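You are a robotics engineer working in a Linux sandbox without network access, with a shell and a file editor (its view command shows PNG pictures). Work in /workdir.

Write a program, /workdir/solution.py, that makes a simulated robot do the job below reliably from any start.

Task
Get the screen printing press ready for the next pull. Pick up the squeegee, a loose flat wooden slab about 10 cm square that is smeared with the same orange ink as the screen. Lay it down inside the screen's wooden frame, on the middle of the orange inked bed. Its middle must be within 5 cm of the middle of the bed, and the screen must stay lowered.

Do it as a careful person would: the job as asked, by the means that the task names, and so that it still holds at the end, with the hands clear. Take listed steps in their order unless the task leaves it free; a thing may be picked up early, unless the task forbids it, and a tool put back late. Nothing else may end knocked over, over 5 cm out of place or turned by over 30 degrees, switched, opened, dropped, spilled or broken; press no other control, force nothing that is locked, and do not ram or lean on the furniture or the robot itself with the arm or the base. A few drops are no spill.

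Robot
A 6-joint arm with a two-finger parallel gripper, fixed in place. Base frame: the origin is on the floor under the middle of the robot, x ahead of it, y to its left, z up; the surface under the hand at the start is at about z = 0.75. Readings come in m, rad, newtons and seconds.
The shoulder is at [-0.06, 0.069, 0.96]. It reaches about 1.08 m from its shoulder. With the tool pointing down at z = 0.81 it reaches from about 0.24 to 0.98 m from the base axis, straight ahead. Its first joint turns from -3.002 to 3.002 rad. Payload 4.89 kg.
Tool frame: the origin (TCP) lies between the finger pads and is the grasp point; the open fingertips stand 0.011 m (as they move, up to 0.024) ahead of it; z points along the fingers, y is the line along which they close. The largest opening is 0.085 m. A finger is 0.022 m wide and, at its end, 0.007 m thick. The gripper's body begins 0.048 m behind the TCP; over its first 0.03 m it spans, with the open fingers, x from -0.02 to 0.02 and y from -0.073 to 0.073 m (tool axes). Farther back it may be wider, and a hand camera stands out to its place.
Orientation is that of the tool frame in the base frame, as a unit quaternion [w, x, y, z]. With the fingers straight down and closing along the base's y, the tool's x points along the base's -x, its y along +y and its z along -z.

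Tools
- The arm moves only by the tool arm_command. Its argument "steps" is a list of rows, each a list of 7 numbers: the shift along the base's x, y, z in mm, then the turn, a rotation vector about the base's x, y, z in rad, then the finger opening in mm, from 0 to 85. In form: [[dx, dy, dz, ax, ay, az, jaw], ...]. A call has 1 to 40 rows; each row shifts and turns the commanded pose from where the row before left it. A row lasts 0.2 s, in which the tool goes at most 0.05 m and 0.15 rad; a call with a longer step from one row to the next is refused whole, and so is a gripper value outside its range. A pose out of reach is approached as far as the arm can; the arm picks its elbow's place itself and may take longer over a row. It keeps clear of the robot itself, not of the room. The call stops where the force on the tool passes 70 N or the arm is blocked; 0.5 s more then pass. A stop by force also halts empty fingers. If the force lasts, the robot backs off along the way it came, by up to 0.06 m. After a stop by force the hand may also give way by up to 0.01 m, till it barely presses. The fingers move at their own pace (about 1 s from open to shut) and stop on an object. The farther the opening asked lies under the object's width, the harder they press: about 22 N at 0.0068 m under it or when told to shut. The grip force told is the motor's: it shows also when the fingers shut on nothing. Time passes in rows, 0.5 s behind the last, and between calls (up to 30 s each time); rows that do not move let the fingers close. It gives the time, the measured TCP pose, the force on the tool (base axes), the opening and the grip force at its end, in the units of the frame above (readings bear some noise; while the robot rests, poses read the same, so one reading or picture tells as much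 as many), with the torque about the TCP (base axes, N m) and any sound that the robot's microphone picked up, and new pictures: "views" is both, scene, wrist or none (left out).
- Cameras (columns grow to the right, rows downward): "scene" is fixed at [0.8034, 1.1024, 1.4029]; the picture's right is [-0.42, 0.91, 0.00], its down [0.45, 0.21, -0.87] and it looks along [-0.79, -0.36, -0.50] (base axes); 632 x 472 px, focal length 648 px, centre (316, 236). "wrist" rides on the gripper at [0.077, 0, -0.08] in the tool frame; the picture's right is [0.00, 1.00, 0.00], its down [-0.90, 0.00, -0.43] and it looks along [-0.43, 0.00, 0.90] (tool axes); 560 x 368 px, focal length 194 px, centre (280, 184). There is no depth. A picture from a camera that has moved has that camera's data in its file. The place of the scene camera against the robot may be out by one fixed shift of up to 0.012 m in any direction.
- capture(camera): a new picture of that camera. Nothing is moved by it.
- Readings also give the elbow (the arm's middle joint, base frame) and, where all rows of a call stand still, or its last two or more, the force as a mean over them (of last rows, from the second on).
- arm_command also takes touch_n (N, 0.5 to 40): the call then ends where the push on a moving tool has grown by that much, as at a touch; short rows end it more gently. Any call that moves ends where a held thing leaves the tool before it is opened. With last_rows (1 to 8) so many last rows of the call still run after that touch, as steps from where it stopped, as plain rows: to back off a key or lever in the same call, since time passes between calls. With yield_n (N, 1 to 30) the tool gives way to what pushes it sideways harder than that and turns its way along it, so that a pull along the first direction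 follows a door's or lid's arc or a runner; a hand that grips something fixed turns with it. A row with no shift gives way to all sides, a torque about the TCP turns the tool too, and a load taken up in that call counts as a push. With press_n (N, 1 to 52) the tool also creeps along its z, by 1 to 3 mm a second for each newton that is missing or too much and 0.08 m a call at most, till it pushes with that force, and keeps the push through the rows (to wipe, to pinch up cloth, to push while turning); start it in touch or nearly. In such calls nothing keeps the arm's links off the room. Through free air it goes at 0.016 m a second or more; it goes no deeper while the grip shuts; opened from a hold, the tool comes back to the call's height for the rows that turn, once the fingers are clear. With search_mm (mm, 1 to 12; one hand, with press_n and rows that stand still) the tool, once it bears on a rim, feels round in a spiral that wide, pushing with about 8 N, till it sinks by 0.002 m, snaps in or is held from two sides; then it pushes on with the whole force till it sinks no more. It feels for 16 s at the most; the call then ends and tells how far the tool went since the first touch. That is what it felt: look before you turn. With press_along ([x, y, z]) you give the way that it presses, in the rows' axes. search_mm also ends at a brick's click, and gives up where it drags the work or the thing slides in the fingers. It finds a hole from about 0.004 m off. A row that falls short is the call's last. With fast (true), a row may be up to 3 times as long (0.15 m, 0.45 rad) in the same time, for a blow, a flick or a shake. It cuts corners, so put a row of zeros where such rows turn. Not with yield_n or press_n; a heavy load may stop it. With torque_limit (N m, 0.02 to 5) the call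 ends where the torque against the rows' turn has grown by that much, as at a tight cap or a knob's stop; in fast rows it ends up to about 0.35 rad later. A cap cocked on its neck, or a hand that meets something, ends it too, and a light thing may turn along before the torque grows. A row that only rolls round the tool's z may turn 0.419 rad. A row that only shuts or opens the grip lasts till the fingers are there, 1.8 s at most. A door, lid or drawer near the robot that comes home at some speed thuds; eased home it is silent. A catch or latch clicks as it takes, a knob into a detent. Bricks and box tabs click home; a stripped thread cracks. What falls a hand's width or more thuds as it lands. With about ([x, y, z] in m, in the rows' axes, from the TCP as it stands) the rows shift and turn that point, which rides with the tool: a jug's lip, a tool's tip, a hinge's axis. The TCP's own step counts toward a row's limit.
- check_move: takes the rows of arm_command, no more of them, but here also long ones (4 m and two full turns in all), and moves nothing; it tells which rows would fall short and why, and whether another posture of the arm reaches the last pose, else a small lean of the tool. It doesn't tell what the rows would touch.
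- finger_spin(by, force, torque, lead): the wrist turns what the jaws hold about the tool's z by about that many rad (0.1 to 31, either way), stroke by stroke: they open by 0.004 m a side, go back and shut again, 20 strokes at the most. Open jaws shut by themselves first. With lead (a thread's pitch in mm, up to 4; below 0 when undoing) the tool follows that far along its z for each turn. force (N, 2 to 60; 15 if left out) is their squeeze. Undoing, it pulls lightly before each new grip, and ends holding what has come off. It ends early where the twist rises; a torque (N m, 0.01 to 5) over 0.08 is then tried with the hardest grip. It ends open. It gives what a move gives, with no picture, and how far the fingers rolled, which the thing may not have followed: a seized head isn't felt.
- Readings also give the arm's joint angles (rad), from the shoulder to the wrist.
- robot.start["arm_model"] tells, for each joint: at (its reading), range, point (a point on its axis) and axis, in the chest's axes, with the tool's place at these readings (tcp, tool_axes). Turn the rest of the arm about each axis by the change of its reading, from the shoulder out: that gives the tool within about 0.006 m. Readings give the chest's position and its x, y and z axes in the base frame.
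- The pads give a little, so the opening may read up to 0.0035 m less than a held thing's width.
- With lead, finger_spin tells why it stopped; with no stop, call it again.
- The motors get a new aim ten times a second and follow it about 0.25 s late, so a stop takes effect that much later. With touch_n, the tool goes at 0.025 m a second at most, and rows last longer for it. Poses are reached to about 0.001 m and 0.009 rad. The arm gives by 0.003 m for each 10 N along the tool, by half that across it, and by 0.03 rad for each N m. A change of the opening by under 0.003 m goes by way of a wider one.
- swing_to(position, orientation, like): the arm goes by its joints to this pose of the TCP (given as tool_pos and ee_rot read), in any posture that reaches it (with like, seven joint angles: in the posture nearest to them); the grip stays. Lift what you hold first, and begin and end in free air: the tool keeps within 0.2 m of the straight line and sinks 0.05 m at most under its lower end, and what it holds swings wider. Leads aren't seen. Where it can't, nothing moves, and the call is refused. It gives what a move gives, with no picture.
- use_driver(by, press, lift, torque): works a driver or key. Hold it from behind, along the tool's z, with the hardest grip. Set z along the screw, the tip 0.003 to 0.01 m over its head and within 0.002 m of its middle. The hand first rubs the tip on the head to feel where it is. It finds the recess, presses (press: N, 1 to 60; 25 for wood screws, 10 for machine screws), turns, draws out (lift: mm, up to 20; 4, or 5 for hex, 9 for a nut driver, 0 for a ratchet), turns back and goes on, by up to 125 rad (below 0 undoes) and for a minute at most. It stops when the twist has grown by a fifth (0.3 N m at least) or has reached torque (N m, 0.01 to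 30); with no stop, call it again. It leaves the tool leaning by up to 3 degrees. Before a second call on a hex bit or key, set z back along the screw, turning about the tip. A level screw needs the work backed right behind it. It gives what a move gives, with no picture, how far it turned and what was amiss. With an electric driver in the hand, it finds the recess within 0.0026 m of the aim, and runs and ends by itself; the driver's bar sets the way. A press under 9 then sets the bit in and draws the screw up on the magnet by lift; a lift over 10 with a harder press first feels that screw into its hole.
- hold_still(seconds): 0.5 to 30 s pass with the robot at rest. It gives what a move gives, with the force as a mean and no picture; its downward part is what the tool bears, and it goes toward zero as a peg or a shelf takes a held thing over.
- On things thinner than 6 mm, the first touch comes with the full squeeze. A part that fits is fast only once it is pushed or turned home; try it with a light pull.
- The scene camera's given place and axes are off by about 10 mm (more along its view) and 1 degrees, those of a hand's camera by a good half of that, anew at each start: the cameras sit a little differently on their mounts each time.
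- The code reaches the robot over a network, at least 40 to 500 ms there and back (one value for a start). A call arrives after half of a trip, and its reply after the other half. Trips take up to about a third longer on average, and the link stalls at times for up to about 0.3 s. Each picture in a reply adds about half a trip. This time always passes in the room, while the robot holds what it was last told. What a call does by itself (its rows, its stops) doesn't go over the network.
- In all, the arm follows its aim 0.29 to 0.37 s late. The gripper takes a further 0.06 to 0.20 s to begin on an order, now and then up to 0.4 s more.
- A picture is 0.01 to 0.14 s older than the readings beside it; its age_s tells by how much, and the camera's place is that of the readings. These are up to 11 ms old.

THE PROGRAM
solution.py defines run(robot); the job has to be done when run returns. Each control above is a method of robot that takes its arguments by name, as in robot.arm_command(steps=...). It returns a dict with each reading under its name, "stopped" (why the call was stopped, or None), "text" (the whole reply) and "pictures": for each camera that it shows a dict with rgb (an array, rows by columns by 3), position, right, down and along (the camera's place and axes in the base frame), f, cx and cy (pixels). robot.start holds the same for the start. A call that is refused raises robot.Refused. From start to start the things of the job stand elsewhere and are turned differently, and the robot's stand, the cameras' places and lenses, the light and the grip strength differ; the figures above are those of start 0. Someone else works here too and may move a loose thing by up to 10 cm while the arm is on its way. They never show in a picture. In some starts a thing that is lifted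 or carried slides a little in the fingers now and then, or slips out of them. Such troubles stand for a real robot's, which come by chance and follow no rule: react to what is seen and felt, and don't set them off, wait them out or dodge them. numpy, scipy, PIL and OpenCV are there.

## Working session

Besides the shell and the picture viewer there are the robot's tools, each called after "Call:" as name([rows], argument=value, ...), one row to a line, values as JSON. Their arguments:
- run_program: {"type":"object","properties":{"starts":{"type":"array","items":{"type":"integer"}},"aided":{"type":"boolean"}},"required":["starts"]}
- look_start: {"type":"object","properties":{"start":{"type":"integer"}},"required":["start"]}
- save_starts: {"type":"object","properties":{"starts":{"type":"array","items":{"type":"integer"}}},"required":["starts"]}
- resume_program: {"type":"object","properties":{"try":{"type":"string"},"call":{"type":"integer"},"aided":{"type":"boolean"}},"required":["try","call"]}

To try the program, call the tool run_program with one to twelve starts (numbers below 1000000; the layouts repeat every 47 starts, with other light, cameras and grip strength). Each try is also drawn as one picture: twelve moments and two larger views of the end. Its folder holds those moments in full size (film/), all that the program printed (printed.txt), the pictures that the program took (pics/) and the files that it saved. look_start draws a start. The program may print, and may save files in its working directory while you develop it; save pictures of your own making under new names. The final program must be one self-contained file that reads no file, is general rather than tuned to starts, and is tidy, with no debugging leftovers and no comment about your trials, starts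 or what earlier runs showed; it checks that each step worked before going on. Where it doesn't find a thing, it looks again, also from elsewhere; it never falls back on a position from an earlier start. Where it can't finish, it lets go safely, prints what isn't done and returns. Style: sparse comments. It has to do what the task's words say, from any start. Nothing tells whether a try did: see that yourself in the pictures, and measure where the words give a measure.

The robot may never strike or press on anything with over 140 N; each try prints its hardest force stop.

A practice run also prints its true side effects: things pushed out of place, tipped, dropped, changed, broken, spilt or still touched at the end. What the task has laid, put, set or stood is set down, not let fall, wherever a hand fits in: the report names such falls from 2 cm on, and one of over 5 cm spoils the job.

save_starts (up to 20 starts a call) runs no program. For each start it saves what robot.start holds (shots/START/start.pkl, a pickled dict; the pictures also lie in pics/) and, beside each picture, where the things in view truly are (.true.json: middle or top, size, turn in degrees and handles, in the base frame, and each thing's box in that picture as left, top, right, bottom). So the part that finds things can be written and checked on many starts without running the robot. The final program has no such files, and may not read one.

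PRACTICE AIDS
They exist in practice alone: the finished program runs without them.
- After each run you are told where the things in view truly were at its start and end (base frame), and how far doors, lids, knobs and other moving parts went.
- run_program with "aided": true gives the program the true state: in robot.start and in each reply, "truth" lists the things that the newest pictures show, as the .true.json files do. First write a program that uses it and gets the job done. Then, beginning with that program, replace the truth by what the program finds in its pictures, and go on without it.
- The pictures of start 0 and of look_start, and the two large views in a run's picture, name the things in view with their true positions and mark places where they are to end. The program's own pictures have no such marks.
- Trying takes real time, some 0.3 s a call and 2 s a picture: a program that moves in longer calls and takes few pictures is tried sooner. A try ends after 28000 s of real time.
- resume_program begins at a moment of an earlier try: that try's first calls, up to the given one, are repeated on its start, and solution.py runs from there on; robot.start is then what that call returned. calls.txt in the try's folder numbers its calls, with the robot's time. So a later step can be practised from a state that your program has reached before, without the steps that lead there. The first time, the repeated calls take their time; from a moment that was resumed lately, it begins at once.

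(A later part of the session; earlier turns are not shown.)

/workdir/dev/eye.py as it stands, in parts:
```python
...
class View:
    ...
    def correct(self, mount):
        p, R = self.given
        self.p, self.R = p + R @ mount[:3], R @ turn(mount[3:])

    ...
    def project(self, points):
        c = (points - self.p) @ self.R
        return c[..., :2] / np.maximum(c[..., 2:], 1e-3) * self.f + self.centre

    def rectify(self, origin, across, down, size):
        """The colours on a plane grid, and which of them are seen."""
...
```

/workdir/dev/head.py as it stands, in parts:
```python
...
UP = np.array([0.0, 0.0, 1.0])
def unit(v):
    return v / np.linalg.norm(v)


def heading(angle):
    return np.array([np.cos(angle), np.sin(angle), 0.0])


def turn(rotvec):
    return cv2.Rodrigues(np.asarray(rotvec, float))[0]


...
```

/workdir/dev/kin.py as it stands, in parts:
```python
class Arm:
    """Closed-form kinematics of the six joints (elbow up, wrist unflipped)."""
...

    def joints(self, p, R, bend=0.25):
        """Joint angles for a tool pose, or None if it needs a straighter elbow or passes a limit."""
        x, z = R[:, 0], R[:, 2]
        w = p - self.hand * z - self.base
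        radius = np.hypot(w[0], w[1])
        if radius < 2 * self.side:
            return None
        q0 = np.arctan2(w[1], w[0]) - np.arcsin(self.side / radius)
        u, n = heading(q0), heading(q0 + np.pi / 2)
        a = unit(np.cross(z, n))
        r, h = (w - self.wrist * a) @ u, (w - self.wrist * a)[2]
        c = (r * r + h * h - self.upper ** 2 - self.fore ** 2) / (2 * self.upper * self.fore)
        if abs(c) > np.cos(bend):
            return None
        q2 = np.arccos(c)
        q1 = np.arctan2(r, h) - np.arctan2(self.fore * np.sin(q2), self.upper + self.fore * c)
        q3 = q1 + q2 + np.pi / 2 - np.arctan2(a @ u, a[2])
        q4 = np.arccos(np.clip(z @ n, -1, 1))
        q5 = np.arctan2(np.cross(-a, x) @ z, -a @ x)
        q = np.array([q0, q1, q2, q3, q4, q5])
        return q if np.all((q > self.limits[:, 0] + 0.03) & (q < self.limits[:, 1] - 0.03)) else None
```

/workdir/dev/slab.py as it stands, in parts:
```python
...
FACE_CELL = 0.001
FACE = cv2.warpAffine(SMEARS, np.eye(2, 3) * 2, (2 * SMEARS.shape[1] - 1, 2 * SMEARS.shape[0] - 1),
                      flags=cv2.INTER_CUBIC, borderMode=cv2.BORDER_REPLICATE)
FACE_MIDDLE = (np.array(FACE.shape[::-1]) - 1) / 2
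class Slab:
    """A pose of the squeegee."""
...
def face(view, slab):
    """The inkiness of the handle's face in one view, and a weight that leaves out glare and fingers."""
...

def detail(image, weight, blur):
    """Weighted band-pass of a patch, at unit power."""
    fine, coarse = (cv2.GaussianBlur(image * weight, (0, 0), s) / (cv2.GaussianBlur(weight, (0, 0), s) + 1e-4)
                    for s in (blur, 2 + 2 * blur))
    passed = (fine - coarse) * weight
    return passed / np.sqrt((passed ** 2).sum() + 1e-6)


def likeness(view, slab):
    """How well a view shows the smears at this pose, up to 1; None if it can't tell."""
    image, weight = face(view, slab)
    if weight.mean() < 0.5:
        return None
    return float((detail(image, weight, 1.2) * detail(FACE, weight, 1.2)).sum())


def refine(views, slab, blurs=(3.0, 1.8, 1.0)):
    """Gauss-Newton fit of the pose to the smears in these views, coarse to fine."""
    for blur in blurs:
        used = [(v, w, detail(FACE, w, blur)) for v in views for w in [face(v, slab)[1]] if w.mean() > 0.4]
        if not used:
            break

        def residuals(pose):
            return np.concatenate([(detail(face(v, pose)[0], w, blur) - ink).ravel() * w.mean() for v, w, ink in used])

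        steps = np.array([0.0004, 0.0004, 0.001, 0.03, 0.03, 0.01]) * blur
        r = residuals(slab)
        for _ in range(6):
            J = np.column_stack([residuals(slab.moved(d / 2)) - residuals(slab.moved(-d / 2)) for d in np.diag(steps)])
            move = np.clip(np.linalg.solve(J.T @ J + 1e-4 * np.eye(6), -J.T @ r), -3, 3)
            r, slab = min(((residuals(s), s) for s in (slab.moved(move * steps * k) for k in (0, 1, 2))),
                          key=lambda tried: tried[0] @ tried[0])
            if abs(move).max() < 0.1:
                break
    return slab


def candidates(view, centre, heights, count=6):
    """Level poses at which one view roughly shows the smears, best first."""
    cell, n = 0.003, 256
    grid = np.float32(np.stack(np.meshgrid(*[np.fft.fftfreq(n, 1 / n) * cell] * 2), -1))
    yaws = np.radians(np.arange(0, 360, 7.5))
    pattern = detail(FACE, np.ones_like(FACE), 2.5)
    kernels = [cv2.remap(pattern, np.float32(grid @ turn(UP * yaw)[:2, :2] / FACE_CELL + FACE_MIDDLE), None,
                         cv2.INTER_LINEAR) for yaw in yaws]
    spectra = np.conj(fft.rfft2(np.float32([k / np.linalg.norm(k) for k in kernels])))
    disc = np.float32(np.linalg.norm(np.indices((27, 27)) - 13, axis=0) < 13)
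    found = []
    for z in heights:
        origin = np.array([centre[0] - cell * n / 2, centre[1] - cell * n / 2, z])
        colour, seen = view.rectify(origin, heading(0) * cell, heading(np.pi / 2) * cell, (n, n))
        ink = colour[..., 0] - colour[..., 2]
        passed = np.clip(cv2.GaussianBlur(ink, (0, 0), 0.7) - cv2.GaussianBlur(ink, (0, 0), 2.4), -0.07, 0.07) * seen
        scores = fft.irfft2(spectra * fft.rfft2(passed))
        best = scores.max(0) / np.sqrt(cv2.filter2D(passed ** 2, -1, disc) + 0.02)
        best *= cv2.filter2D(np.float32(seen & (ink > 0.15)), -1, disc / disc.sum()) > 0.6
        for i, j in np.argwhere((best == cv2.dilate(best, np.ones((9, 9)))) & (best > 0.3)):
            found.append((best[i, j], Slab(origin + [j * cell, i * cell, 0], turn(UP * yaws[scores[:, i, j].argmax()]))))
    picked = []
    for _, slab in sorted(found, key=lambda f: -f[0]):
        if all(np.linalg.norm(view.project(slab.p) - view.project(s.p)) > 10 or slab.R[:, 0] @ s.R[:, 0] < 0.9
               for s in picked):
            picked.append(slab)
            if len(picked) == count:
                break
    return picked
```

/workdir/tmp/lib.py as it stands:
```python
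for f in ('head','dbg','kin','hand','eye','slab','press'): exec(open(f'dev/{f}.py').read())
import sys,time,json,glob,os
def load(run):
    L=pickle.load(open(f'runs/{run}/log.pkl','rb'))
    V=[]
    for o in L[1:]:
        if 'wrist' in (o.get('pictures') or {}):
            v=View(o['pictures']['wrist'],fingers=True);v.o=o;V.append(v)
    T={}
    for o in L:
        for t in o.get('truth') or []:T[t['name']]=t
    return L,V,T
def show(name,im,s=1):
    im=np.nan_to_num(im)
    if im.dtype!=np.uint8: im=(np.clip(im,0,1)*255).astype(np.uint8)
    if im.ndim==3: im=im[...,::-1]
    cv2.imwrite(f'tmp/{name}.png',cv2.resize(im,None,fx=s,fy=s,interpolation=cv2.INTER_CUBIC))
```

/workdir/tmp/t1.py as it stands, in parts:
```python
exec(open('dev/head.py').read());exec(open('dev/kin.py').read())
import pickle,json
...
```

View /workdir/tmp/a.png

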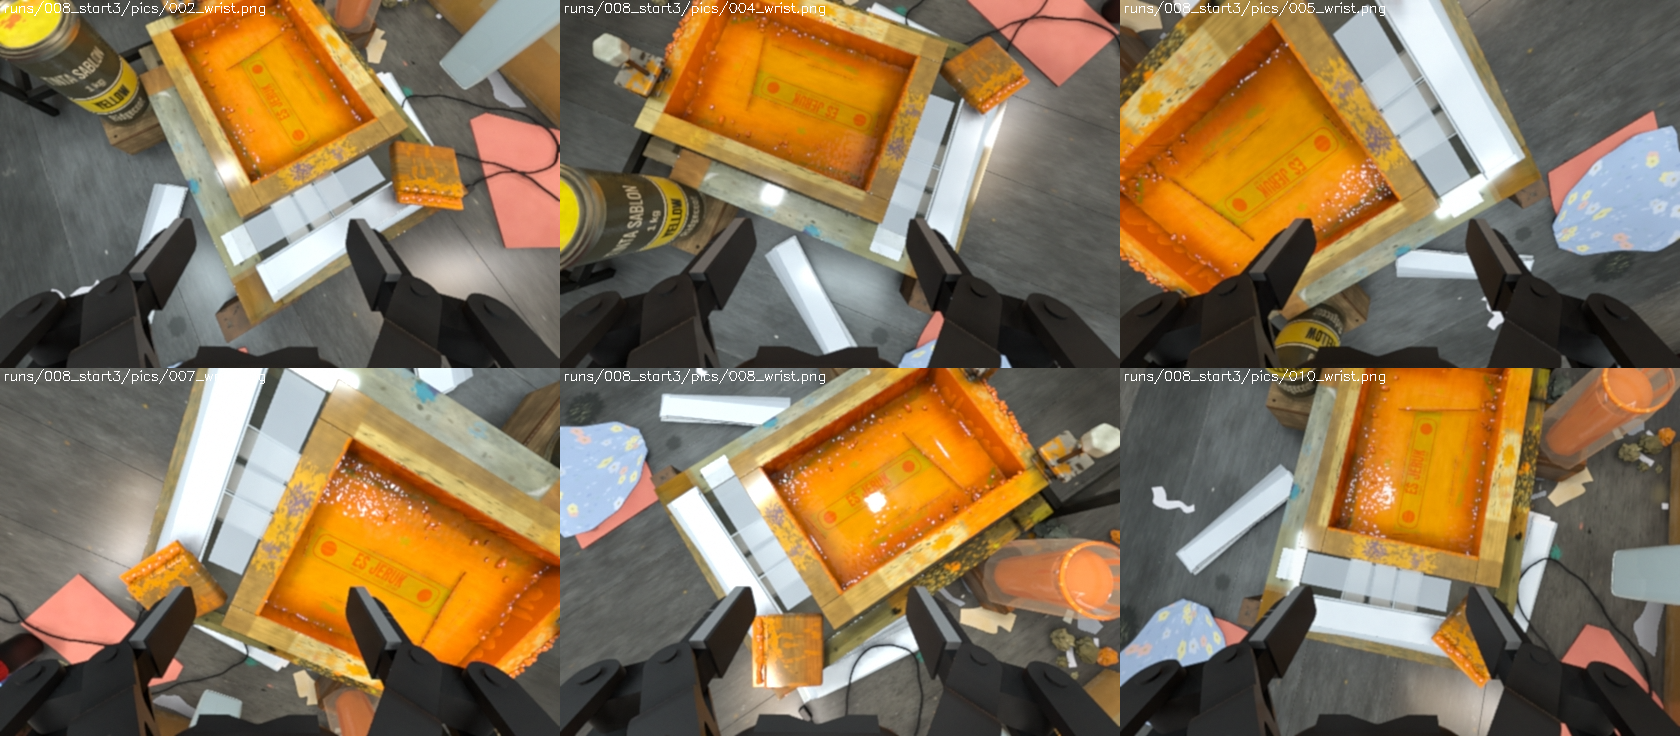

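View /workdir/start0/pics/000_scene.png

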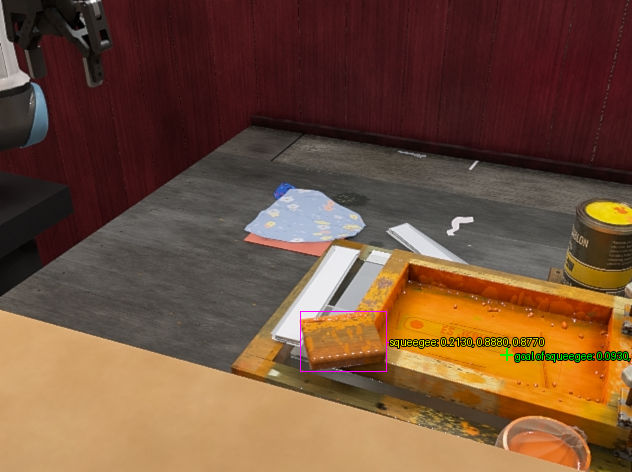

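```bash
cd /workdir; python3 - <<'E'
s=open('dev/slab.py').read()
i=s.index('def candidates')
s=s[:i]+'''def candidates(view, centre, floor, count=8):
    """Poses around a spot, level or aslant, at which one view roughly shows the smears; best first."""
    cell, n = 0.003, 160
    grid = np.float32(np.stack(np.meshgrid(*[np.fft.fftfreq(n, 1 / n) * cell] * 2), -1))
    yaws = np.radians(np.arange(0, 360, 7.5))
    pattern = detail(FACE, np.ones_like(FACE), 2.5)
    kernels = [cv2.remap(pattern, np.float32(grid @ turn(UP * yaw)[:2, :2] / FACE_CELL + FACE_MIDDLE), None,
                         cv2.INTER_LINEAR) for yaw in yaws]
    spectra = np.conj(fft.rfft2(np.float32([k / np.linalg.norm(k) for k in kernels])))
    disc = np.float32(np.linalg.norm(np.indices((27, 27)) - 13, axis=0) < 13)
    rows, columns = np.indices((n, n)) * cell
    found = []
    for slant in [np.zeros(3)] + [0.33 * heading(a) for a in np.arange(8) * np.pi / 4]:
        axes = turn(slant)
        sight = (centre - view.p) / ((view.p - centre) @ axes[:, 2])
        for depth in 0.08 * 1.08 ** np.arange(24):
            origin = view.p + sight * depth - axes @ [cell * n / 2, cell * n / 2, 0]
            height = origin[2] + columns * axes[2, 0] + rows * axes[2, 1] - floor
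            colour, seen = view.rectify(origin, axes[:, 0] * cell, axes[:, 1] * cell, (n, n))
            ink = colour[..., 0] - colour[..., 2]
            likely = cv2.filter2D(np.float32(seen & (ink > 0.15)), -1, disc / disc.sum(),
                                  borderType=cv2.BORDER_CONSTANT) > 0.6
            likely &= (height > 0.005) & (height < 0.16)
            if not likely.any():
                continue
            passed = np.clip(cv2.GaussianBlur(ink, (0, 0), 0.7) - cv2.GaussianBlur(ink, (0, 0), 2.4), -0.07, 0.07) * seen
            scores = fft.irfft2(spectra * fft.rfft2(passed))
            best = likely * scores.max(0) / np.sqrt(cv2.filter2D(passed ** 2, -1, disc) + 0.02)
            for i, j in np.argwhere((best == cv2.dilate(best, np.ones((9, 9)))) & (best > 0.35)):
                found.append((best[i, j], origin + axes @ [j * cell, i * cell, 0],
                              axes @ turn(UP * yaws[scores[:, i, j].argmax()])))
    picked = []
    for score, p, R in sorted(found, key=lambda f: -f[0]):
        if all(np.linalg.norm(view.project(p) - view.project(s.p)) > 6 or R[:, 0] @ s.R[:, 0] < 0.9 for s in picked):
            picked.append(Slab(p, R))
            picked[-1].score = score
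            if len(picked) == count:
                break
    return picked
'''
open('dev/slab.py','w').write(s)
E
cat > tmp/t8.py <<'E'
exec(open('tmp/lib.py').read())
D=pickle.load(open('tmp/mounts.pkl','rb'))
for run in D:
    if len(sys.argv)>1 and run.split('start')[1] not in sys.argv[1:]: continue
    L,V,T=load(run);out=[];t0=time.time();fp=0;fs=0;tc=0
    for v in V:
        v.correct(D[run]);t=[x for x in v.o['truth'] if x['name']=='squeegee'] or [T['squeegee']];t=t[0];c=np.array(t['centre'])
        t1=time.time();C=candidates(v,np.array(T['inked screen bed']['top'])+[0.1,-0.15,0],0.75);tc+=time.time()-t1
        r='-'
        for k,s0 in enumerate(C):
            s=refine([v],s0);l=likeness(v,s) or 0;e=np.linalg.norm(s.middle-c)
            if e<0.03 and abs((np.degrees(np.arctan2(s.R[1,0],s.R[0,0]))-t['yaw']+180)%360-180)<15:
                if r=='-':r=f'#{k} {s0.score:.2f} {l:.2f} {e*1000:.0f}mm {np.degrees(s.tilt):.0f}'
            else: fp=max(fp,l);fs=max(fs,s0.score)
        out.append(r)
    print(run,t['tilt'],' | '.join(out),'fp %.2f %.2f'%(fs,fp),'%.1fs %.1fs'%(tc/len(V),(time.time()-t0)/len(V)),flush=True)
E
export OMP_NUM_THREADS=1 OPENBLAS_NUM_THREADS=1; (python3 tmp/t8.py 3 6 27 11 14 4 > tmp/o1.txt &  python3 tmp/t8.py 0 2 12 20 21 25 > tmp/o2.txt; wait); cat tmp/o1.txt tmp/o2.txt
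```

```text
008_start14 1 - | - | - | #2 0.71 0.77 15mm 2 | #0 0.89 0.90 5mm 2 | #3 0.75 0.84 8mm 2 fp 1.44 0.48 5.3s 8.9s
008_start27 23 - | - | - | - | #0 0.73 0.97 3mm 24 | - fp 1.64 0.45 5.6s 9.2s
008_start3 8 - | - | - | - | - | - fp 1.54 0.48 5.1s 8.8s
008_start6 21 #5 0.84 0.79 29mm 20 | - | - | - | - | - fp 1.40 0.81 4.8s 8.0s
005_start4 0 #0 1.04 0.98 1mm 0 | #4 1.01 0.98 0mm 0 | - | #2 0.98 0.98 0mm 1 | #0 1.03 0.98 1mm 0 | #0 0.87 0.96 0mm 1 | #1 0.80 0.98 2mm 1 fp 1.59 0.47 5.1s 8.5s
005_start11 11 - | - | - | - | - | #0 0.72 0.97 5mm 10 | #0 0.80 0.65 15mm 15 fp 1.95 0.52 5.2s 8.9s
008_start0 0 #7 0.83 0.97 2mm 2 | #7 0.85 0.98 3mm 1 | - | - | #0 0.90 0.98 1mm 2 | - fp 1.37 0.43 5.6s 8.9s
008_start12 0 #6 0.94 0.96 2mm 21 | #3 0.98 0.96 0mm 21 | #0 0.76 0.93 1mm 21 | - | #0 0.94 0.96 1mm 2 | #0 0.96 0.95 4mm 4 fp 1.21 0.50 5.5s 8.9s
008_start2 0 #2 0.98 0.96 2mm 1 | - | #1 0.98 0.97 2mm 0 | #0 0.97 0.96 2mm 1 | #1 0.68 0.98 0mm 0 | #7 0.98 0.90 14mm 0 fp 1.64 0.49 5.2s 8.4s
008_start20 0 #7 0.95 0.92 4mm 0 | #4 0.96 0.96 3mm 1 | #0 0.92 0.96 2mm 0 | #3 0.91 0.97 2mm 1 | #0 0.95 0.96 3mm 3 | #0 0.96 0.95 2mm 0 fp 1.34 0.48 5.5s 8.8s
008_start21 0 #2 0.98 0.98 1mm 0 | #0 0.90 0.98 1mm 1 | #0 0.96 0.97 1mm 3 | #0 0.92 0.97 2mm 2 | #3 0.92 0.96 1mm 0 | #0 0.96 0.97 0mm 2 fp 1.25 0.48 4.6s 7.6s
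008_start25 0 #6 0.95 0.98 1mm 0 | #2 1.04 0.99 0mm 0 | #0 0.96 0.98 1mm 1 | #0 0.75 0.97 2mm 2 | #0 0.74 0.90 9mm 5 | #0 0.90 0.96 3mm 2 fp 1.37 0.45 5.0s 8.6s
```

```bash
cd /workdir; cat > tmp/t14.py <<'E'
exec(open('tmp/lib.py').read())
D=pickle.load(open('tmp/mounts.pkl','rb'))
rows=[]
for run in ['008_start3','008_start6','008_start27','008_start14']:
    L,V,T=load(run);row=[]
    for v in V:
        v.correct(D[run]);t=[x for x in v.o['truth'] if x['name']=='squeegee'] or [T['squeegee']];t=t[0];c=np.array(t['centre'])
        best=(-1,None)
        for a in np.arange(0,6.28,0.13):
            R=turn(np.radians(t['tilt'])*heading(a));R=R@turn(UP*np.radians(t['yaw']))
            s=Slab(c-R@[0,BLADE/2,-THICK/2],R);l=likeness(v,s) or 0
            if l>best[0]:best=(l,s)
        s=refine([v],best[1]);print(run,t['centre'],t['yaw'],'%.2f %.2f %.0fmm'%(best[0],likeness(v,s) or 0,np.linalg.norm(s.middle-c)*1000),s.R[:,2],'cos %.2f dist %.2f'%(unit(v.p-s.p)@s.R[:,2],np.linalg.norm(v.p-s.p)))
        s=best[1];ex,ey,ez=s.R.T
        col,seen=v.rectify(s.p-0.07*(ex+ey),ex*0.001,ey*0.001,(140,140));row.append(col)
    rows.append(np.hstack(row))
show('a',np.vstack(rows),2)
E
python3 tmp/t14.py
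```

```text
008_start3 [0.266, 0.76, 0.847] 146.0 0.86 0.94 7mm [0.1394 0.0265 0.9899] cos 0.66 dist 0.35
008_start3 [0.266, 0.76, 0.847] 146.0 0.74 0.92 2mm [ 0.153  -0.0004  0.9882] cos 0.57 dist 0.38
008_start3 [0.266, 0.76, 0.847] 146.0 0.00 0.00 0mm [ 0.     -0.1392  0.9903] cos 0.74 dist 0.27
008_start3 [0.266, 0.76, 0.847] 146.0 0.00 0.00 0mm [ 0.     -0.1392  0.9903] cos 0.72 dist 0.26
008_start3 [0.266, 0.76, 0.847] 146.0 0.95 0.97 5mm [0.1186 0.0334 0.9924] cos 0.88 dist 0.29
008_start3 [0.266, 0.76, 0.847] 146.0 0.00 0.00 0mm [ 0.     -0.1392  0.9903] cos 0.84 dist 0.29
008_start6 [0.271, 0.777, 0.857] 161.0 0.85 0.95 1mm [ 0.0777 -0.3601  0.9297] cos 0.61 dist 0.35
008_start6 [0.271, 0.777, 0.857] 161.0 0.74 0.94 4mm [ 0.0667 -0.3605  0.9304] cos 0.48 dist 0.38
008_start6 [0.271, 0.777, 0.857] 161.0 0.00 0.00 0mm [ 0.     -0.3584  0.9336] cos 0.77 dist 0.30
008_start6 [0.271, 0.777, 0.857] 161.0 0.00 0.00 0mm [ 0.     -0.3584  0.9336] cos 0.75 dist 0.31
008_start6 [0.271, 0.777, 0.857] 161.0 0.92 0.98 2mm [ 0.0545 -0.359   0.9318] cos 0.73 dist 0.27
008_start6 [0.271, 0.777, 0.857] 161.0 0.00 0.00 0mm [ 0.     -0.3584  0.9336] cos 0.76 dist 0.29
008_start27 [0.286, 0.789, 0.856] 52.0 0.80 0.91 5mm [ 0.32   -0.2625  0.9103] cos 0.42 dist 0.35
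008_start27 [0.286, 0.789, 0.856] 52.0 0.22 0.00 3mm [ 0.3248 -0.2644  0.9081] cos 0.30 dist 0.38
008_start27 [0.286, 0.789, 0.856] 52.0 0.00 0.00 0mm [ 0.     -0.3907  0.9205] cos 0.52 dist 0.22
008_start27 [0.286, 0.789, 0.856] 52.0 0.00 0.00 0mm [ 0.     -0.3907  0.9205] cos 0.48 dist 0.22
008_start27 [0.286, 0.789, 0.856] 52.0 0.93 0.97 2mm [ 0.3214 -0.2539  0.9123] cos 0.63 dist 0.28
008_start27 [0.286, 0.789, 0.856] 52.0 0.00 0.00 0mm [ 0.     -0.3907  0.9205] cos 0.70 dist 0.29
008_start14 [0.373, 0.823, 0.772] 174.0 0.57 0.59 17mm [-0.0199  0.0049  0.9998] cos 0.76 dist 0.47
008_start14 [0.373, 0.823, 0.772] 174.0 0.52 0.53 2mm [ 0.0319 -0.0122  0.9994] cos 0.71 dist 0.47
008_start14 [0.373, 0.823, 0.772] 174.0 0.81 0.82 1mm [0.0092 0.0346 0.9994] cos 0.82 dist 0.42
008_start14 [0.373, 0.823, 0.772] 174.0 0.73 0.77 15mm [0.0034 0.029  0.9996] cos 0.83 dist 0.44
008_start14 [0.373, 0.823, 0.772] 174.0 0.89 0.90 5mm [-0.0384  0.0095  0.9992] cos 0.95 dist 0.37
008_start14 [0.373, 0.823, 0.772] 174.0 0.83 0.84 8mm [-0.0297  0.0235  0.9993] cos 0.88 dist 0.40
```

View /workdir/tmp/a.png

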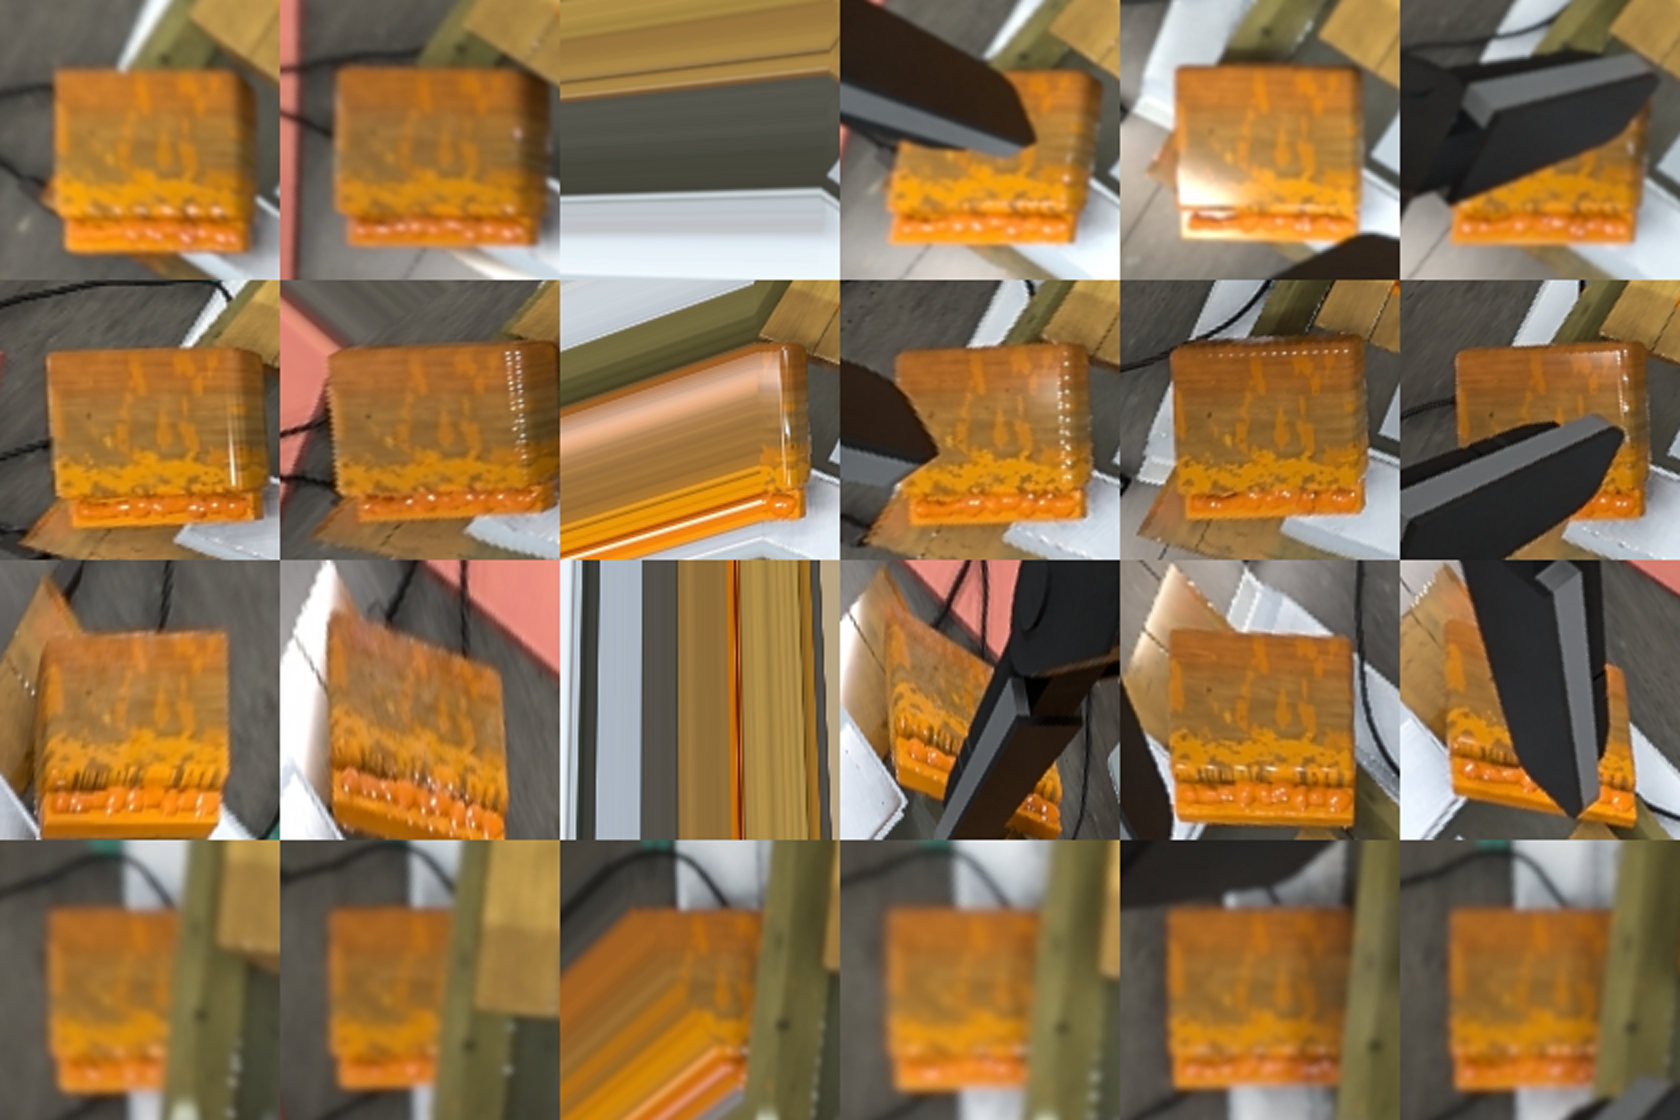

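```bash
cd /workdir; python3 - <<'E'
s=open('dev/slab.py').read()
i=s.index('def detail');j=s.index('def refine')
s=s[:i]+'''def band(image, weight, fine, coarse):
    """Band-pass of an image, blind where the weight is zero."""
    a, b = (cv2.GaussianBlur(image * weight, (0, 0), s) / (cv2.GaussianBlur(weight, (0, 0), s) + 1e-4)
            for s in (fine, coarse))
    return (a - b) * weight


def detail(image, weight, blur):
    passed = band(image, weight, blur, 2 + 2 * blur)
    return passed / np.sqrt((passed ** 2).sum() + 1e-6)


def likeness(view, slab, blur=1.2):
    """How well a view shows the smears at this pose, up to 1."""
    image, weight = face(view, slab)
    if weight.mean() < 0.5:
        return 0.0
    return float((detail(image, weight, blur) * detail(FACE, weight, blur)).sum())


'''+s[j:]
i=s.index('def candidates')
s=s[:i]+'''def candidates(view, centre, floor, count=8):
    """Poses around a spot, level or aslant, at which one view roughly shows the smears; best first."""
    cell, n = 0.003, 160
    grid = np.float32(np.stack(np.meshgrid(*[np.fft.fftfreq(n, 1 / n) * cell] * 2), -1))
    yaws = np.radians(np.arange(0, 360, 7.5))
    maps = [np.float32(grid @ turn(UP * yaw)[:2, :2] / FACE_CELL + FACE_MIDDLE) for yaw in yaws]
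    whole = np.ones_like(FACE)
    smears, outlines = (np.conj(fft.rfft2(np.float32([cv2.remap(image, m, None, cv2.INTER_LINEAR) for m in maps])))
                        for image in (detail(FACE, whole, 2.5) * cell / FACE_CELL, whole))
    rows, columns = np.indices((n, n)) * cell
    found = []
    for slant in [np.zeros(3)] + [0.33 * heading(a) for a in np.arange(8) * np.pi / 4]:
        axes = turn(slant)
        sight = (centre - view.p) / ((view.p - centre) @ axes[:, 2])
        for depth in 0.08 * 1.08 ** np.arange(24):
            origin = view.p + sight * depth - axes @ [cell * n / 2, cell * n / 2, 0]
            height = origin[2] + columns * axes[2, 0] + rows * axes[2, 1] - floor
            colour, seen = view.rectify(origin, axes[:, 0] * cell, axes[:, 1] * cell, (n, n))
            ink = colour[..., 0] - colour[..., 2]
            inky = np.float32(seen & (ink > 0.12))
            likely = (cv2.blur(inky, (23, 23), borderType=cv2.BORDER_CONSTANT) > 0.65) & (abs(height - 0.085) < 0.08)
            if not likely.any():
                continue
            passed = np.clip(band(ink, inky, 0.7, 2.4), -0.08, 0.08)
            power = fft.irfft2(outlines[:24] * fft.rfft2(passed ** 2))
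            scores = fft.irfft2(smears * fft.rfft2(passed)) / np.tile(np.sqrt(power + 0.03), (2, 1, 1))
            best = scores.max(0) * likely
            for i, j in np.argwhere((best == cv2.dilate(best, np.ones((9, 9)))) & (best > 0.4)):
                found.append((best[i, j], origin + axes @ [j * cell, i * cell, 0],
                              axes @ turn(UP * yaws[scores[:, i, j].argmax()])))
    found.sort(key=lambda f: -f[0])
    found = [Slab(p, R) for _, p, R in found[:400]]
    for k,s in enumerate(found): s.rank=k;s.score=likeness(view, s, 2.0)
    picked = []
    for slab in sorted(found, key=lambda s: -s.score):
        if len(picked) < count and all(np.linalg.norm(view.project(slab.p) - view.project(s.p)) > 6
                                       or slab.R[:, 0] @ s.R[:, 0] < 0.9 for s in picked):
            picked.append(slab)
    return picked
'''
open('dev/slab.py','w').write(s)
E
sed -i "s/r=f'#{k} /r=f'#{k}\/{s0.rank} /" tmp/t8.py
export OMP_NUM_THREADS=1 OPENBLAS_NUM_THREADS=1; (python3 tmp/t8.py 3 6 27 11 14 4 > tmp/o1.txt &  python3 tmp/t8.py 0 2 12 20 21 25 > tmp/o2.txt; wait); cat tmp/o1.txt tmp/o2.txt
```

```text
008_start14 1 #0/25 0.58 0.59 18mm 1 | #1/40 0.48 0.50 21mm 25 | #0/13 0.77 0.82 3mm 1 | #0/0 0.78 0.77 15mm 2 | #0/0 0.91 0.90 5mm 2 | #0/0 0.82 0.84 8mm 2 fp 0.53 0.55 6.7s 10.3s
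008_start27 23 - | #0/3 0.55 0.00 12mm 25 | - | - | #0/0 0.92 0.97 3mm 24 | - fp 0.64 0.67 7.5s 11.2s
008_start3 8 - | - | - | - | - | - fp 0.74 0.69 7.3s 11.4s
008_start6 21 #0/0 0.83 0.79 29mm 20 | - | - | - | #0/2 0.90 0.98 2mm 21 | - fp 0.84 0.78 7.6s 11.7s
005_start4 0 #0/0 0.97 0.98 1mm 0 | #0/0 0.94 0.98 0mm 0 | #0/0 0.86 0.98 1mm 0 | #0/0 0.93 0.98 0mm 1 | #0/0 0.97 0.98 1mm 0 | #0/2 0.88 0.96 0mm 1 | #0/0 0.94 0.98 2mm 1 fp 0.56 0.51 6.7s 10.0s
005_start11 11 - | #0/0 0.50 0.77 5mm 11 | #0/0 0.64 0.69 14mm 16 | #0/1 0.67 0.86 5mm 13 | - | #0/0 0.68 0.97 4mm 10 | #0/0 0.71 0.65 15mm 15 fp 0.54 0.55 5.9s 8.8s
008_start0 0 #0/0 0.81 0.97 2mm 2 | #0/0 0.87 0.98 3mm 1 | - | - | #0/1 0.86 0.98 1mm 2 | #0/1 0.86 0.98 1mm 2 fp 0.53 0.49 6.8s 10.3s
008_start12 0 #0/1 0.87 0.82 23mm 18 | #0/0 0.88 0.96 0mm 21 | #0/0 0.79 0.93 1mm 21 | - | #0/0 0.86 0.96 1mm 2 | #0/0 0.92 0.95 4mm 4 fp 0.54 0.52 7.5s 10.9s
008_start2 0 #0/0 0.91 0.96 2mm 1 | - | #0/0 0.97 0.97 2mm 0 | #0/0 0.92 0.96 2mm 1 | #0/0 0.89 0.98 0mm 0 | #0/0 0.93 0.90 14mm 0 fp 0.56 0.49 7.3s 11.1s
008_start20 0 #0/0 0.86 0.92 4mm 0 | #0/0 0.90 0.96 3mm 1 | #0/0 0.85 0.96 2mm 0 | #0/0 0.91 0.97 2mm 1 | #0/4 0.92 0.96 3mm 2 | #0/2 0.88 0.95 2mm 0 fp 0.53 0.49 7.7s 11.5s
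008_start21 0 #0/0 0.89 0.98 1mm 0 | #0/3 0.91 0.98 1mm 1 | #0/3 0.89 0.97 1mm 3 | #0/0 0.91 0.97 2mm 2 | #0/0 0.87 0.96 1mm 0 | #0/5 0.90 0.97 0mm 2 fp 0.52 0.48 7.0s 10.4s
008_start25 0 #0/0 0.89 0.98 1mm 0 | #0/0 0.96 0.99 0mm 0 | #0/0 0.90 0.98 1mm 1 | #0/0 0.89 0.97 2mm 2 | #0/0 0.82 0.90 9mm 5 | #0/0 0.87 0.96 3mm 2 fp 0.54 0.51 6.5s 9.4s
```

```bash
cd /workdir; cat > tmp/t15.py <<'E'
exec(open('tmp/lib.py').read())
D=pickle.load(open('tmp/mounts.pkl','rb'))
run='008_start3';L,V,T=load(run)
for v in (V[0],V[4]):
    v.correct(D[run]);t=T['squeegee'];c=np.array(t['centre'])
    C=candidates(v,np.array(T['inked screen bed']['top'])+[0.1,-0.15,0],0.75,4)
    for s0 in C:
        s=refine([v],s0)
        print(s0.rank,'%.2f'%s0.score,s0.middle-c,s0.R[:,2],np.degrees(np.arctan2(s0.R[1,0],s0.R[0,0])),'->%.2f'%likeness(v,s),s.middle-c,s.R[:,2])
E
python3 tmp/t15.py
```

```text
0 0.74 [ 0.0325 -0.0049 -0.0395] [0. 0. 1.] 142.5 ->0.69 [ 0.0307 -0.0054 -0.0363] [0.0323 0.0088 0.9994]
135 0.49 [ 0.0399  0.2153 -0.0628] [0.2291 0.2291 0.946 ] 76.39486180925877 ->0.44 [ 0.049   0.2217 -0.0707] [0.1048 0.2324 0.9669]
61 0.49 [ 0.0554  0.1926 -0.0833] [ 0.2291 -0.2291  0.946 ] 103.60513819074126 ->0.43 [ 0.064   0.1939 -0.0935] [ 0.1963 -0.1338  0.9714]
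47 0.47 [-0.0833  0.1414  0.055 ] [0. 0. 1.] -90.00000000000001 ->0.43 [-0.1001  0.1272  0.0795] [-0.0827  0.1779  0.9806]
46 0.51 [-0.2269  0.1652  0.0218] [0. 0. 1.] -90.00000000000001 ->0.39 [-0.2126  0.1511  0.0331] [-0.373   0.2291  0.8991]
18 0.50 [-0.2329  0.2051  0.0129] [0.    0.324 0.946] -74.1861959975144 ->0.39 [-0.2158  0.2041  0.0267] [-0.377  -0.0551  0.9246]
139 0.49 [-0.0008  0.1962 -0.084 ] [0.    0.324 0.946] 90.0 ->0.53 [-0.0036  0.1935 -0.0991] [0.4555 0.6072 0.6511]
0 0.48 [-0.2376  0.2165 -0.0048] [-0.324  0.     0.946] -90.00000000000001 ->0.45 [-0.23    0.2136  0.004 ] [-0.4387 -0.0601  0.8966]
```

```bash
cd /workdir; cat > tmp/t15.py <<'E'
exec(open('tmp/lib.py').read())
D=pickle.load(open('tmp/mounts.pkl','rb'))
run='008_start3';L,V,T=load(run)
ims=[]
for v in (V[0],V[4]):
    v.correct(D[run]);t=T['squeegee'];c=np.array(t['centre'])
    cell,n=.003,160
    origin=np.array([c[0]-.24,c[1]-.24,c[2]+.009])
    colour, seen = v.rectify(origin, heading(0) * cell, heading(np.pi/2) * cell, (n, n))
    ink = colour[..., 0] - colour[..., 2]
    inky = np.float32(seen & (ink > 0.12))
    passed = np.clip(band(ink, inky, 0.7, 2.4), -0.08, 0.08)
    ims.append(np.hstack([colour,np.dstack([inky]*3),np.dstack([passed*6+.5]*3)]))
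    for dz in np.arange(-.05,.05,.01):
        best=0
        for yaw in np.radians([135,142.5,150]):
          for dx in np.arange(-.009,.01,.003):
           for dy in np.arange(-.009,.01,.003):
            R=turn(UP*yaw);p=c-R@[0,BLADE/2,-THICK/2];p=p+(p-v.p)*dz/(p-v.p)[2]+[dx,dy,0]
            best=max(best,likeness(v,Slab(p,R),2.0))
        print('%.2f:%.2f'%(dz,best),end=' ')
    print()
show('a',np.vstack(ims),3)
E
python3 tmp/t15.py
```

```text
-0.05:0.65 -0.04:0.69 -0.03:0.74 -0.02:0.72 -0.01:0.60 0.00:0.45 0.01:0.44 0.02:0.40 0.03:0.35 0.04:0.29 
-0.05:0.67 -0.04:0.76 -0.03:0.87 -0.02:0.93 -0.01:0.88 0.00:0.83 0.01:0.80 0.02:0.71 0.03:0.59 0.04:0.36 
```

View /workdir/tmp/a.png

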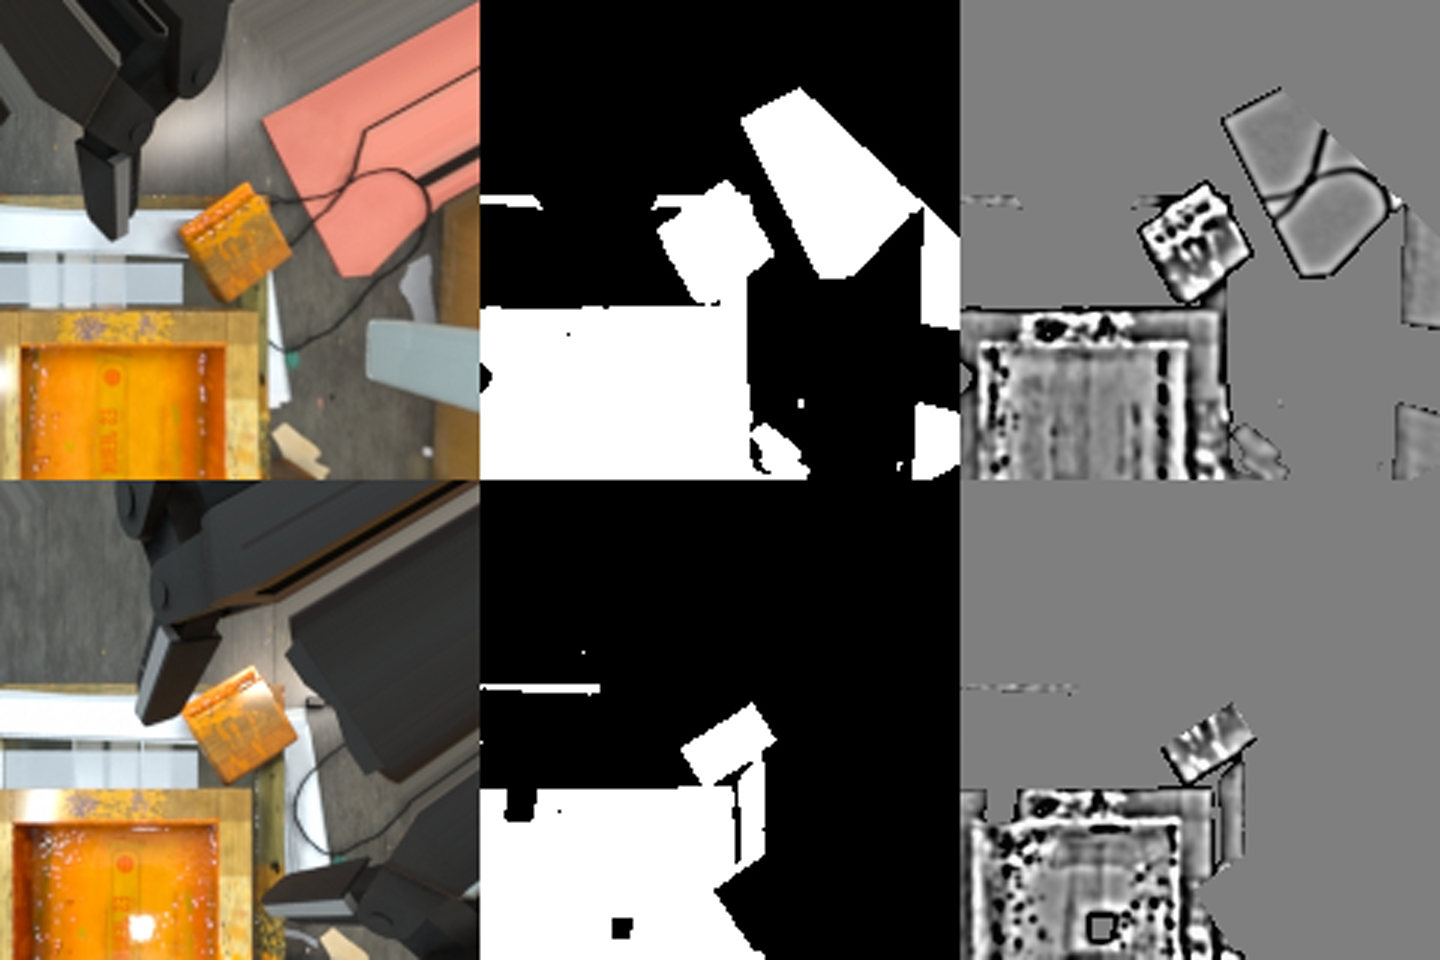

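```bash
cd /workdir
python3 - <<'E'
s=open('dev/slab.py').read()
i=s.index('def candidates')
s=s[:i]+'''def candidates(view, centre, floor, slant):
    """Poses of one slant around a spot at which a view roughly shows the smears, best first."""
    cell, n = 0.003, 160
    grid = np.float32(np.stack(np.meshgrid(*[np.fft.fftfreq(n, 1 / n) * cell] * 2), -1))
    yaws = np.radians(np.arange(0, 360, 7.5))
    maps = [np.float32(grid @ turn(UP * yaw)[:2, :2] / FACE_CELL + FACE_MIDDLE) for yaw in yaws]
    whole = np.ones_like(FACE)
    smears, outlines = (np.conj(fft.rfft2(np.float32([cv2.remap(image, m, None, cv2.INTER_LINEAR) for m in maps])))
                        for image in (detail(FACE, whole, 2.5) * cell / FACE_CELL, whole))
    rows, columns = np.indices((n, n)) * cell
    axes = turn(slant)
    sight = (centre - view.p) / ((view.p - centre) @ axes[:, 2])
    found = []
    for depth in 0.08 * 1.08 ** np.arange(24):
        origin = view.p + sight * depth - axes @ [cell * n / 2, cell * n / 2, 0]
        height = origin[2] + columns * axes[2, 0] + rows * axes[2, 1] - floor
        colour, seen = view.rectify(origin, axes[:, 0] * cell, axes[:, 1] * cell, (n, n))
        ink = colour[..., 0] - colour[..., 2]
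        inky = np.float32(seen & (ink > 0.12))
        likely = (cv2.blur(inky, (23, 23), borderType=cv2.BORDER_CONSTANT) > 0.6) & (height > 0.005) & (height < 0.165)
        if not likely.any():
            continue
        passed = np.clip(band(ink, inky, 0.7, 2.4), -0.08, 0.08)
        power = fft.irfft2(outlines[:24] * fft.rfft2(passed ** 2))
        scores = fft.irfft2(smears * fft.rfft2(passed)) / np.tile(np.sqrt(power + 0.03), (2, 1, 1))
        best = scores.max(0) * likely
        for i, j in np.argwhere((best == cv2.dilate(best, np.ones((9, 9)))) & (best > 0.4)):
            found.append((best[i, j], Slab(origin + axes @ [j * cell, i * cell, 0],
                                           axes @ turn(UP * yaws[scores[:, i, j].argmax()]))))
    strongest = [slab for _, slab in sorted(found, key=lambda f: -f[0])[:30]]
    return sorted(strongest, key=lambda slab: -likeness(view, slab, 2.0))


def detect(view, centre, floor):
    """The pose at which a view shows the smears best, or None if it shows nothing like them."""
    best, best_score = None, 0.58
    for slant in [np.zeros(3)] + [0.33 * heading(k * np.pi / 4) for k in range(8)]:
        for slab in candidates(view, centre, floor, slant)[:2]:
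            if likeness(view, slab, 2.0) > 0.5:
                slab = refine([view], slab)
                if likeness(view, slab) > best_score:
                    best, best_score = slab, likeness(view, slab)
        if best_score > 0.88:
            break
    return best
'''
open('dev/slab.py','w').write(s)

s=open('dev/kin.py').read()
s=s.replace('''    def joints(self''','''    def bulk(self, q):
        """Balls (centre, radius) around the forearm and the wrist."""
        u, n = heading(q[0]), heading(q[0] + np.pi / 2)
        link = lambda pitch: np.sin(pitch) * u + np.cos(pitch) * UP
        fore = [self.base + self.upper * link(q[1]) + self.fore * t * link(q[1] + q[2]) for t in (0.6, 0.8, 1)]
        near = fore[-1] + self.side * n
        centres = [*fore, (fore[-1] + near) / 2, near, near + self.wrist * link(q[1] + q[2] - q[3] + np.pi / 2)]
        return np.column_stack([centres, np.full(len(centres), 0.06)])

    def joints(self''')
open('dev/kin.py','w').write(s)
E
python3 - <<'E'
import os;os.chdir('/workdir')
exec(open('tmp/lib.py').read())
st=pickle.load(open('shots/0/start.pkl','rb'));A=Arm(st);print(vars(A))
# press-relative places of the tall things across saved starts
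import collections
P=collections.defaultdict(list)
for n in range(30):
    T={}
    for f in glob.glob(f'shots/{n}/pics/*.true.json'):
        j=json.load(open(f));j=j if isinstance(j,list) else j.get('things',j)
        for t in j:T[t['name']]=t
    b=T['inked screen bed'];R=turn(UP*np.radians(b['yaw']))
    for k,t in T.items():
        c=np.array(t.get('centre',t.get('top')));P[k].append([*((c-b['top'])@R),*(list(t.get('size',[0,0,0]))+[0])[:3]])
for k,v in P.items():
    v=np.array(v);print(k,len(v),v.mean(0).round(3),np.ptp(v[:,:3],axis=0).round(3))
E
```

```text
{'limits': array([[-2.9671,  2.9671],
       [-1.6581,  1.9548],
       [ 0.0349,  2.8623],
       [-1.1519,  4.7648],
       [-2.9671,  2.9671],
       [-3.0543,  3.0543]]), 'base': array([ 0.0602, -0.0001,  0.9598]), 'upper': np.float64(0.4249958642031003), 'fore': np.float64(0.39202358838814694), 'side': np.float64(0.13399723), 'wrist': np.float64(0.09993303), 'hand': np.float64(0.242)}
squeegee 30 [ 0.089 -0.146  0.022  0.094  0.091  0.018] [0.263 0.183 0.106]
inked screen bed 30 [0.   0.   0.   0.18 0.27 0.  ] [0. 0. 0.]
jar lid 13 [ 0.433 -0.492 -0.021  0.057  0.057  0.016] [0. 0. 0.]
cloth scrap 7 [-0.451 -0.53  -0.083  0.     0.     0.   ] [0. 0. 0.]
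flowered cloth 10 [-0.355 -0.413 -0.081  0.     0.     0.   ] [0. 0. 0.]
bottle cap 9 [ 0.535 -0.486 -0.002  0.034  0.034  0.016] [0.104 0.068 0.105]
pigment jar 11 [ 0.433 -0.492 -0.05   0.056  0.056  0.068] [0. 0. 0.]
cord offcut 12 [ 0.389 -0.545 -0.082  0.     0.     0.   ] [0. 0. 0.]
power lead 9 [ 0.387 -0.437 -0.079  0.     0.     0.   ] [0.002 0.001 0.   ]
rubber band 11 [ 0.427 -0.571 -0.082  0.049  0.033  0.002] [0.082 0.163 0.003]
foam mat 3 [ 0.366 -0.346 -0.082  0.     0.     0.   ] [0. 0. 0.]
lead connector 5 [ 0.246 -0.318 -0.079  0.026  0.014  0.01 ] [0. 0. 0.]
cardboard disc 6 [ 0.5   -0.547 -0.083  0.04   0.04   0.003] [0.025 0.039 0.   ]
masking tape wad 4 [ 0.522 -0.624 -0.076  0.051  0.02   0.008] [0. 0. 0.]
cardboard sheet 2 [ 0.547 -0.681 -0.082  0.28   0.15   0.004] [0. 0. 0.]
plastic sleeve 13 [-0.047 -0.236 -0.002  0.     0.     0.   ] [0.291 0.112 0.079]
sleeve block 12 [-0.043 -0.248 -0.008  0.246  0.038  0.005] [0.288 0.11  0.082]
small bottle 3 [ 0.498 -0.5   -0.064  0.026  0.026  0.04 ] [0. 0. 0.]
ink bottle 2 [ 0.56  -0.502 -0.012  0.072  0.072  0.145] [0. 0. 0.]
foam offcut 10 [-0.287 -0.421 -0.082  0.     0.     0.   ] [0. 0. 0.]
```

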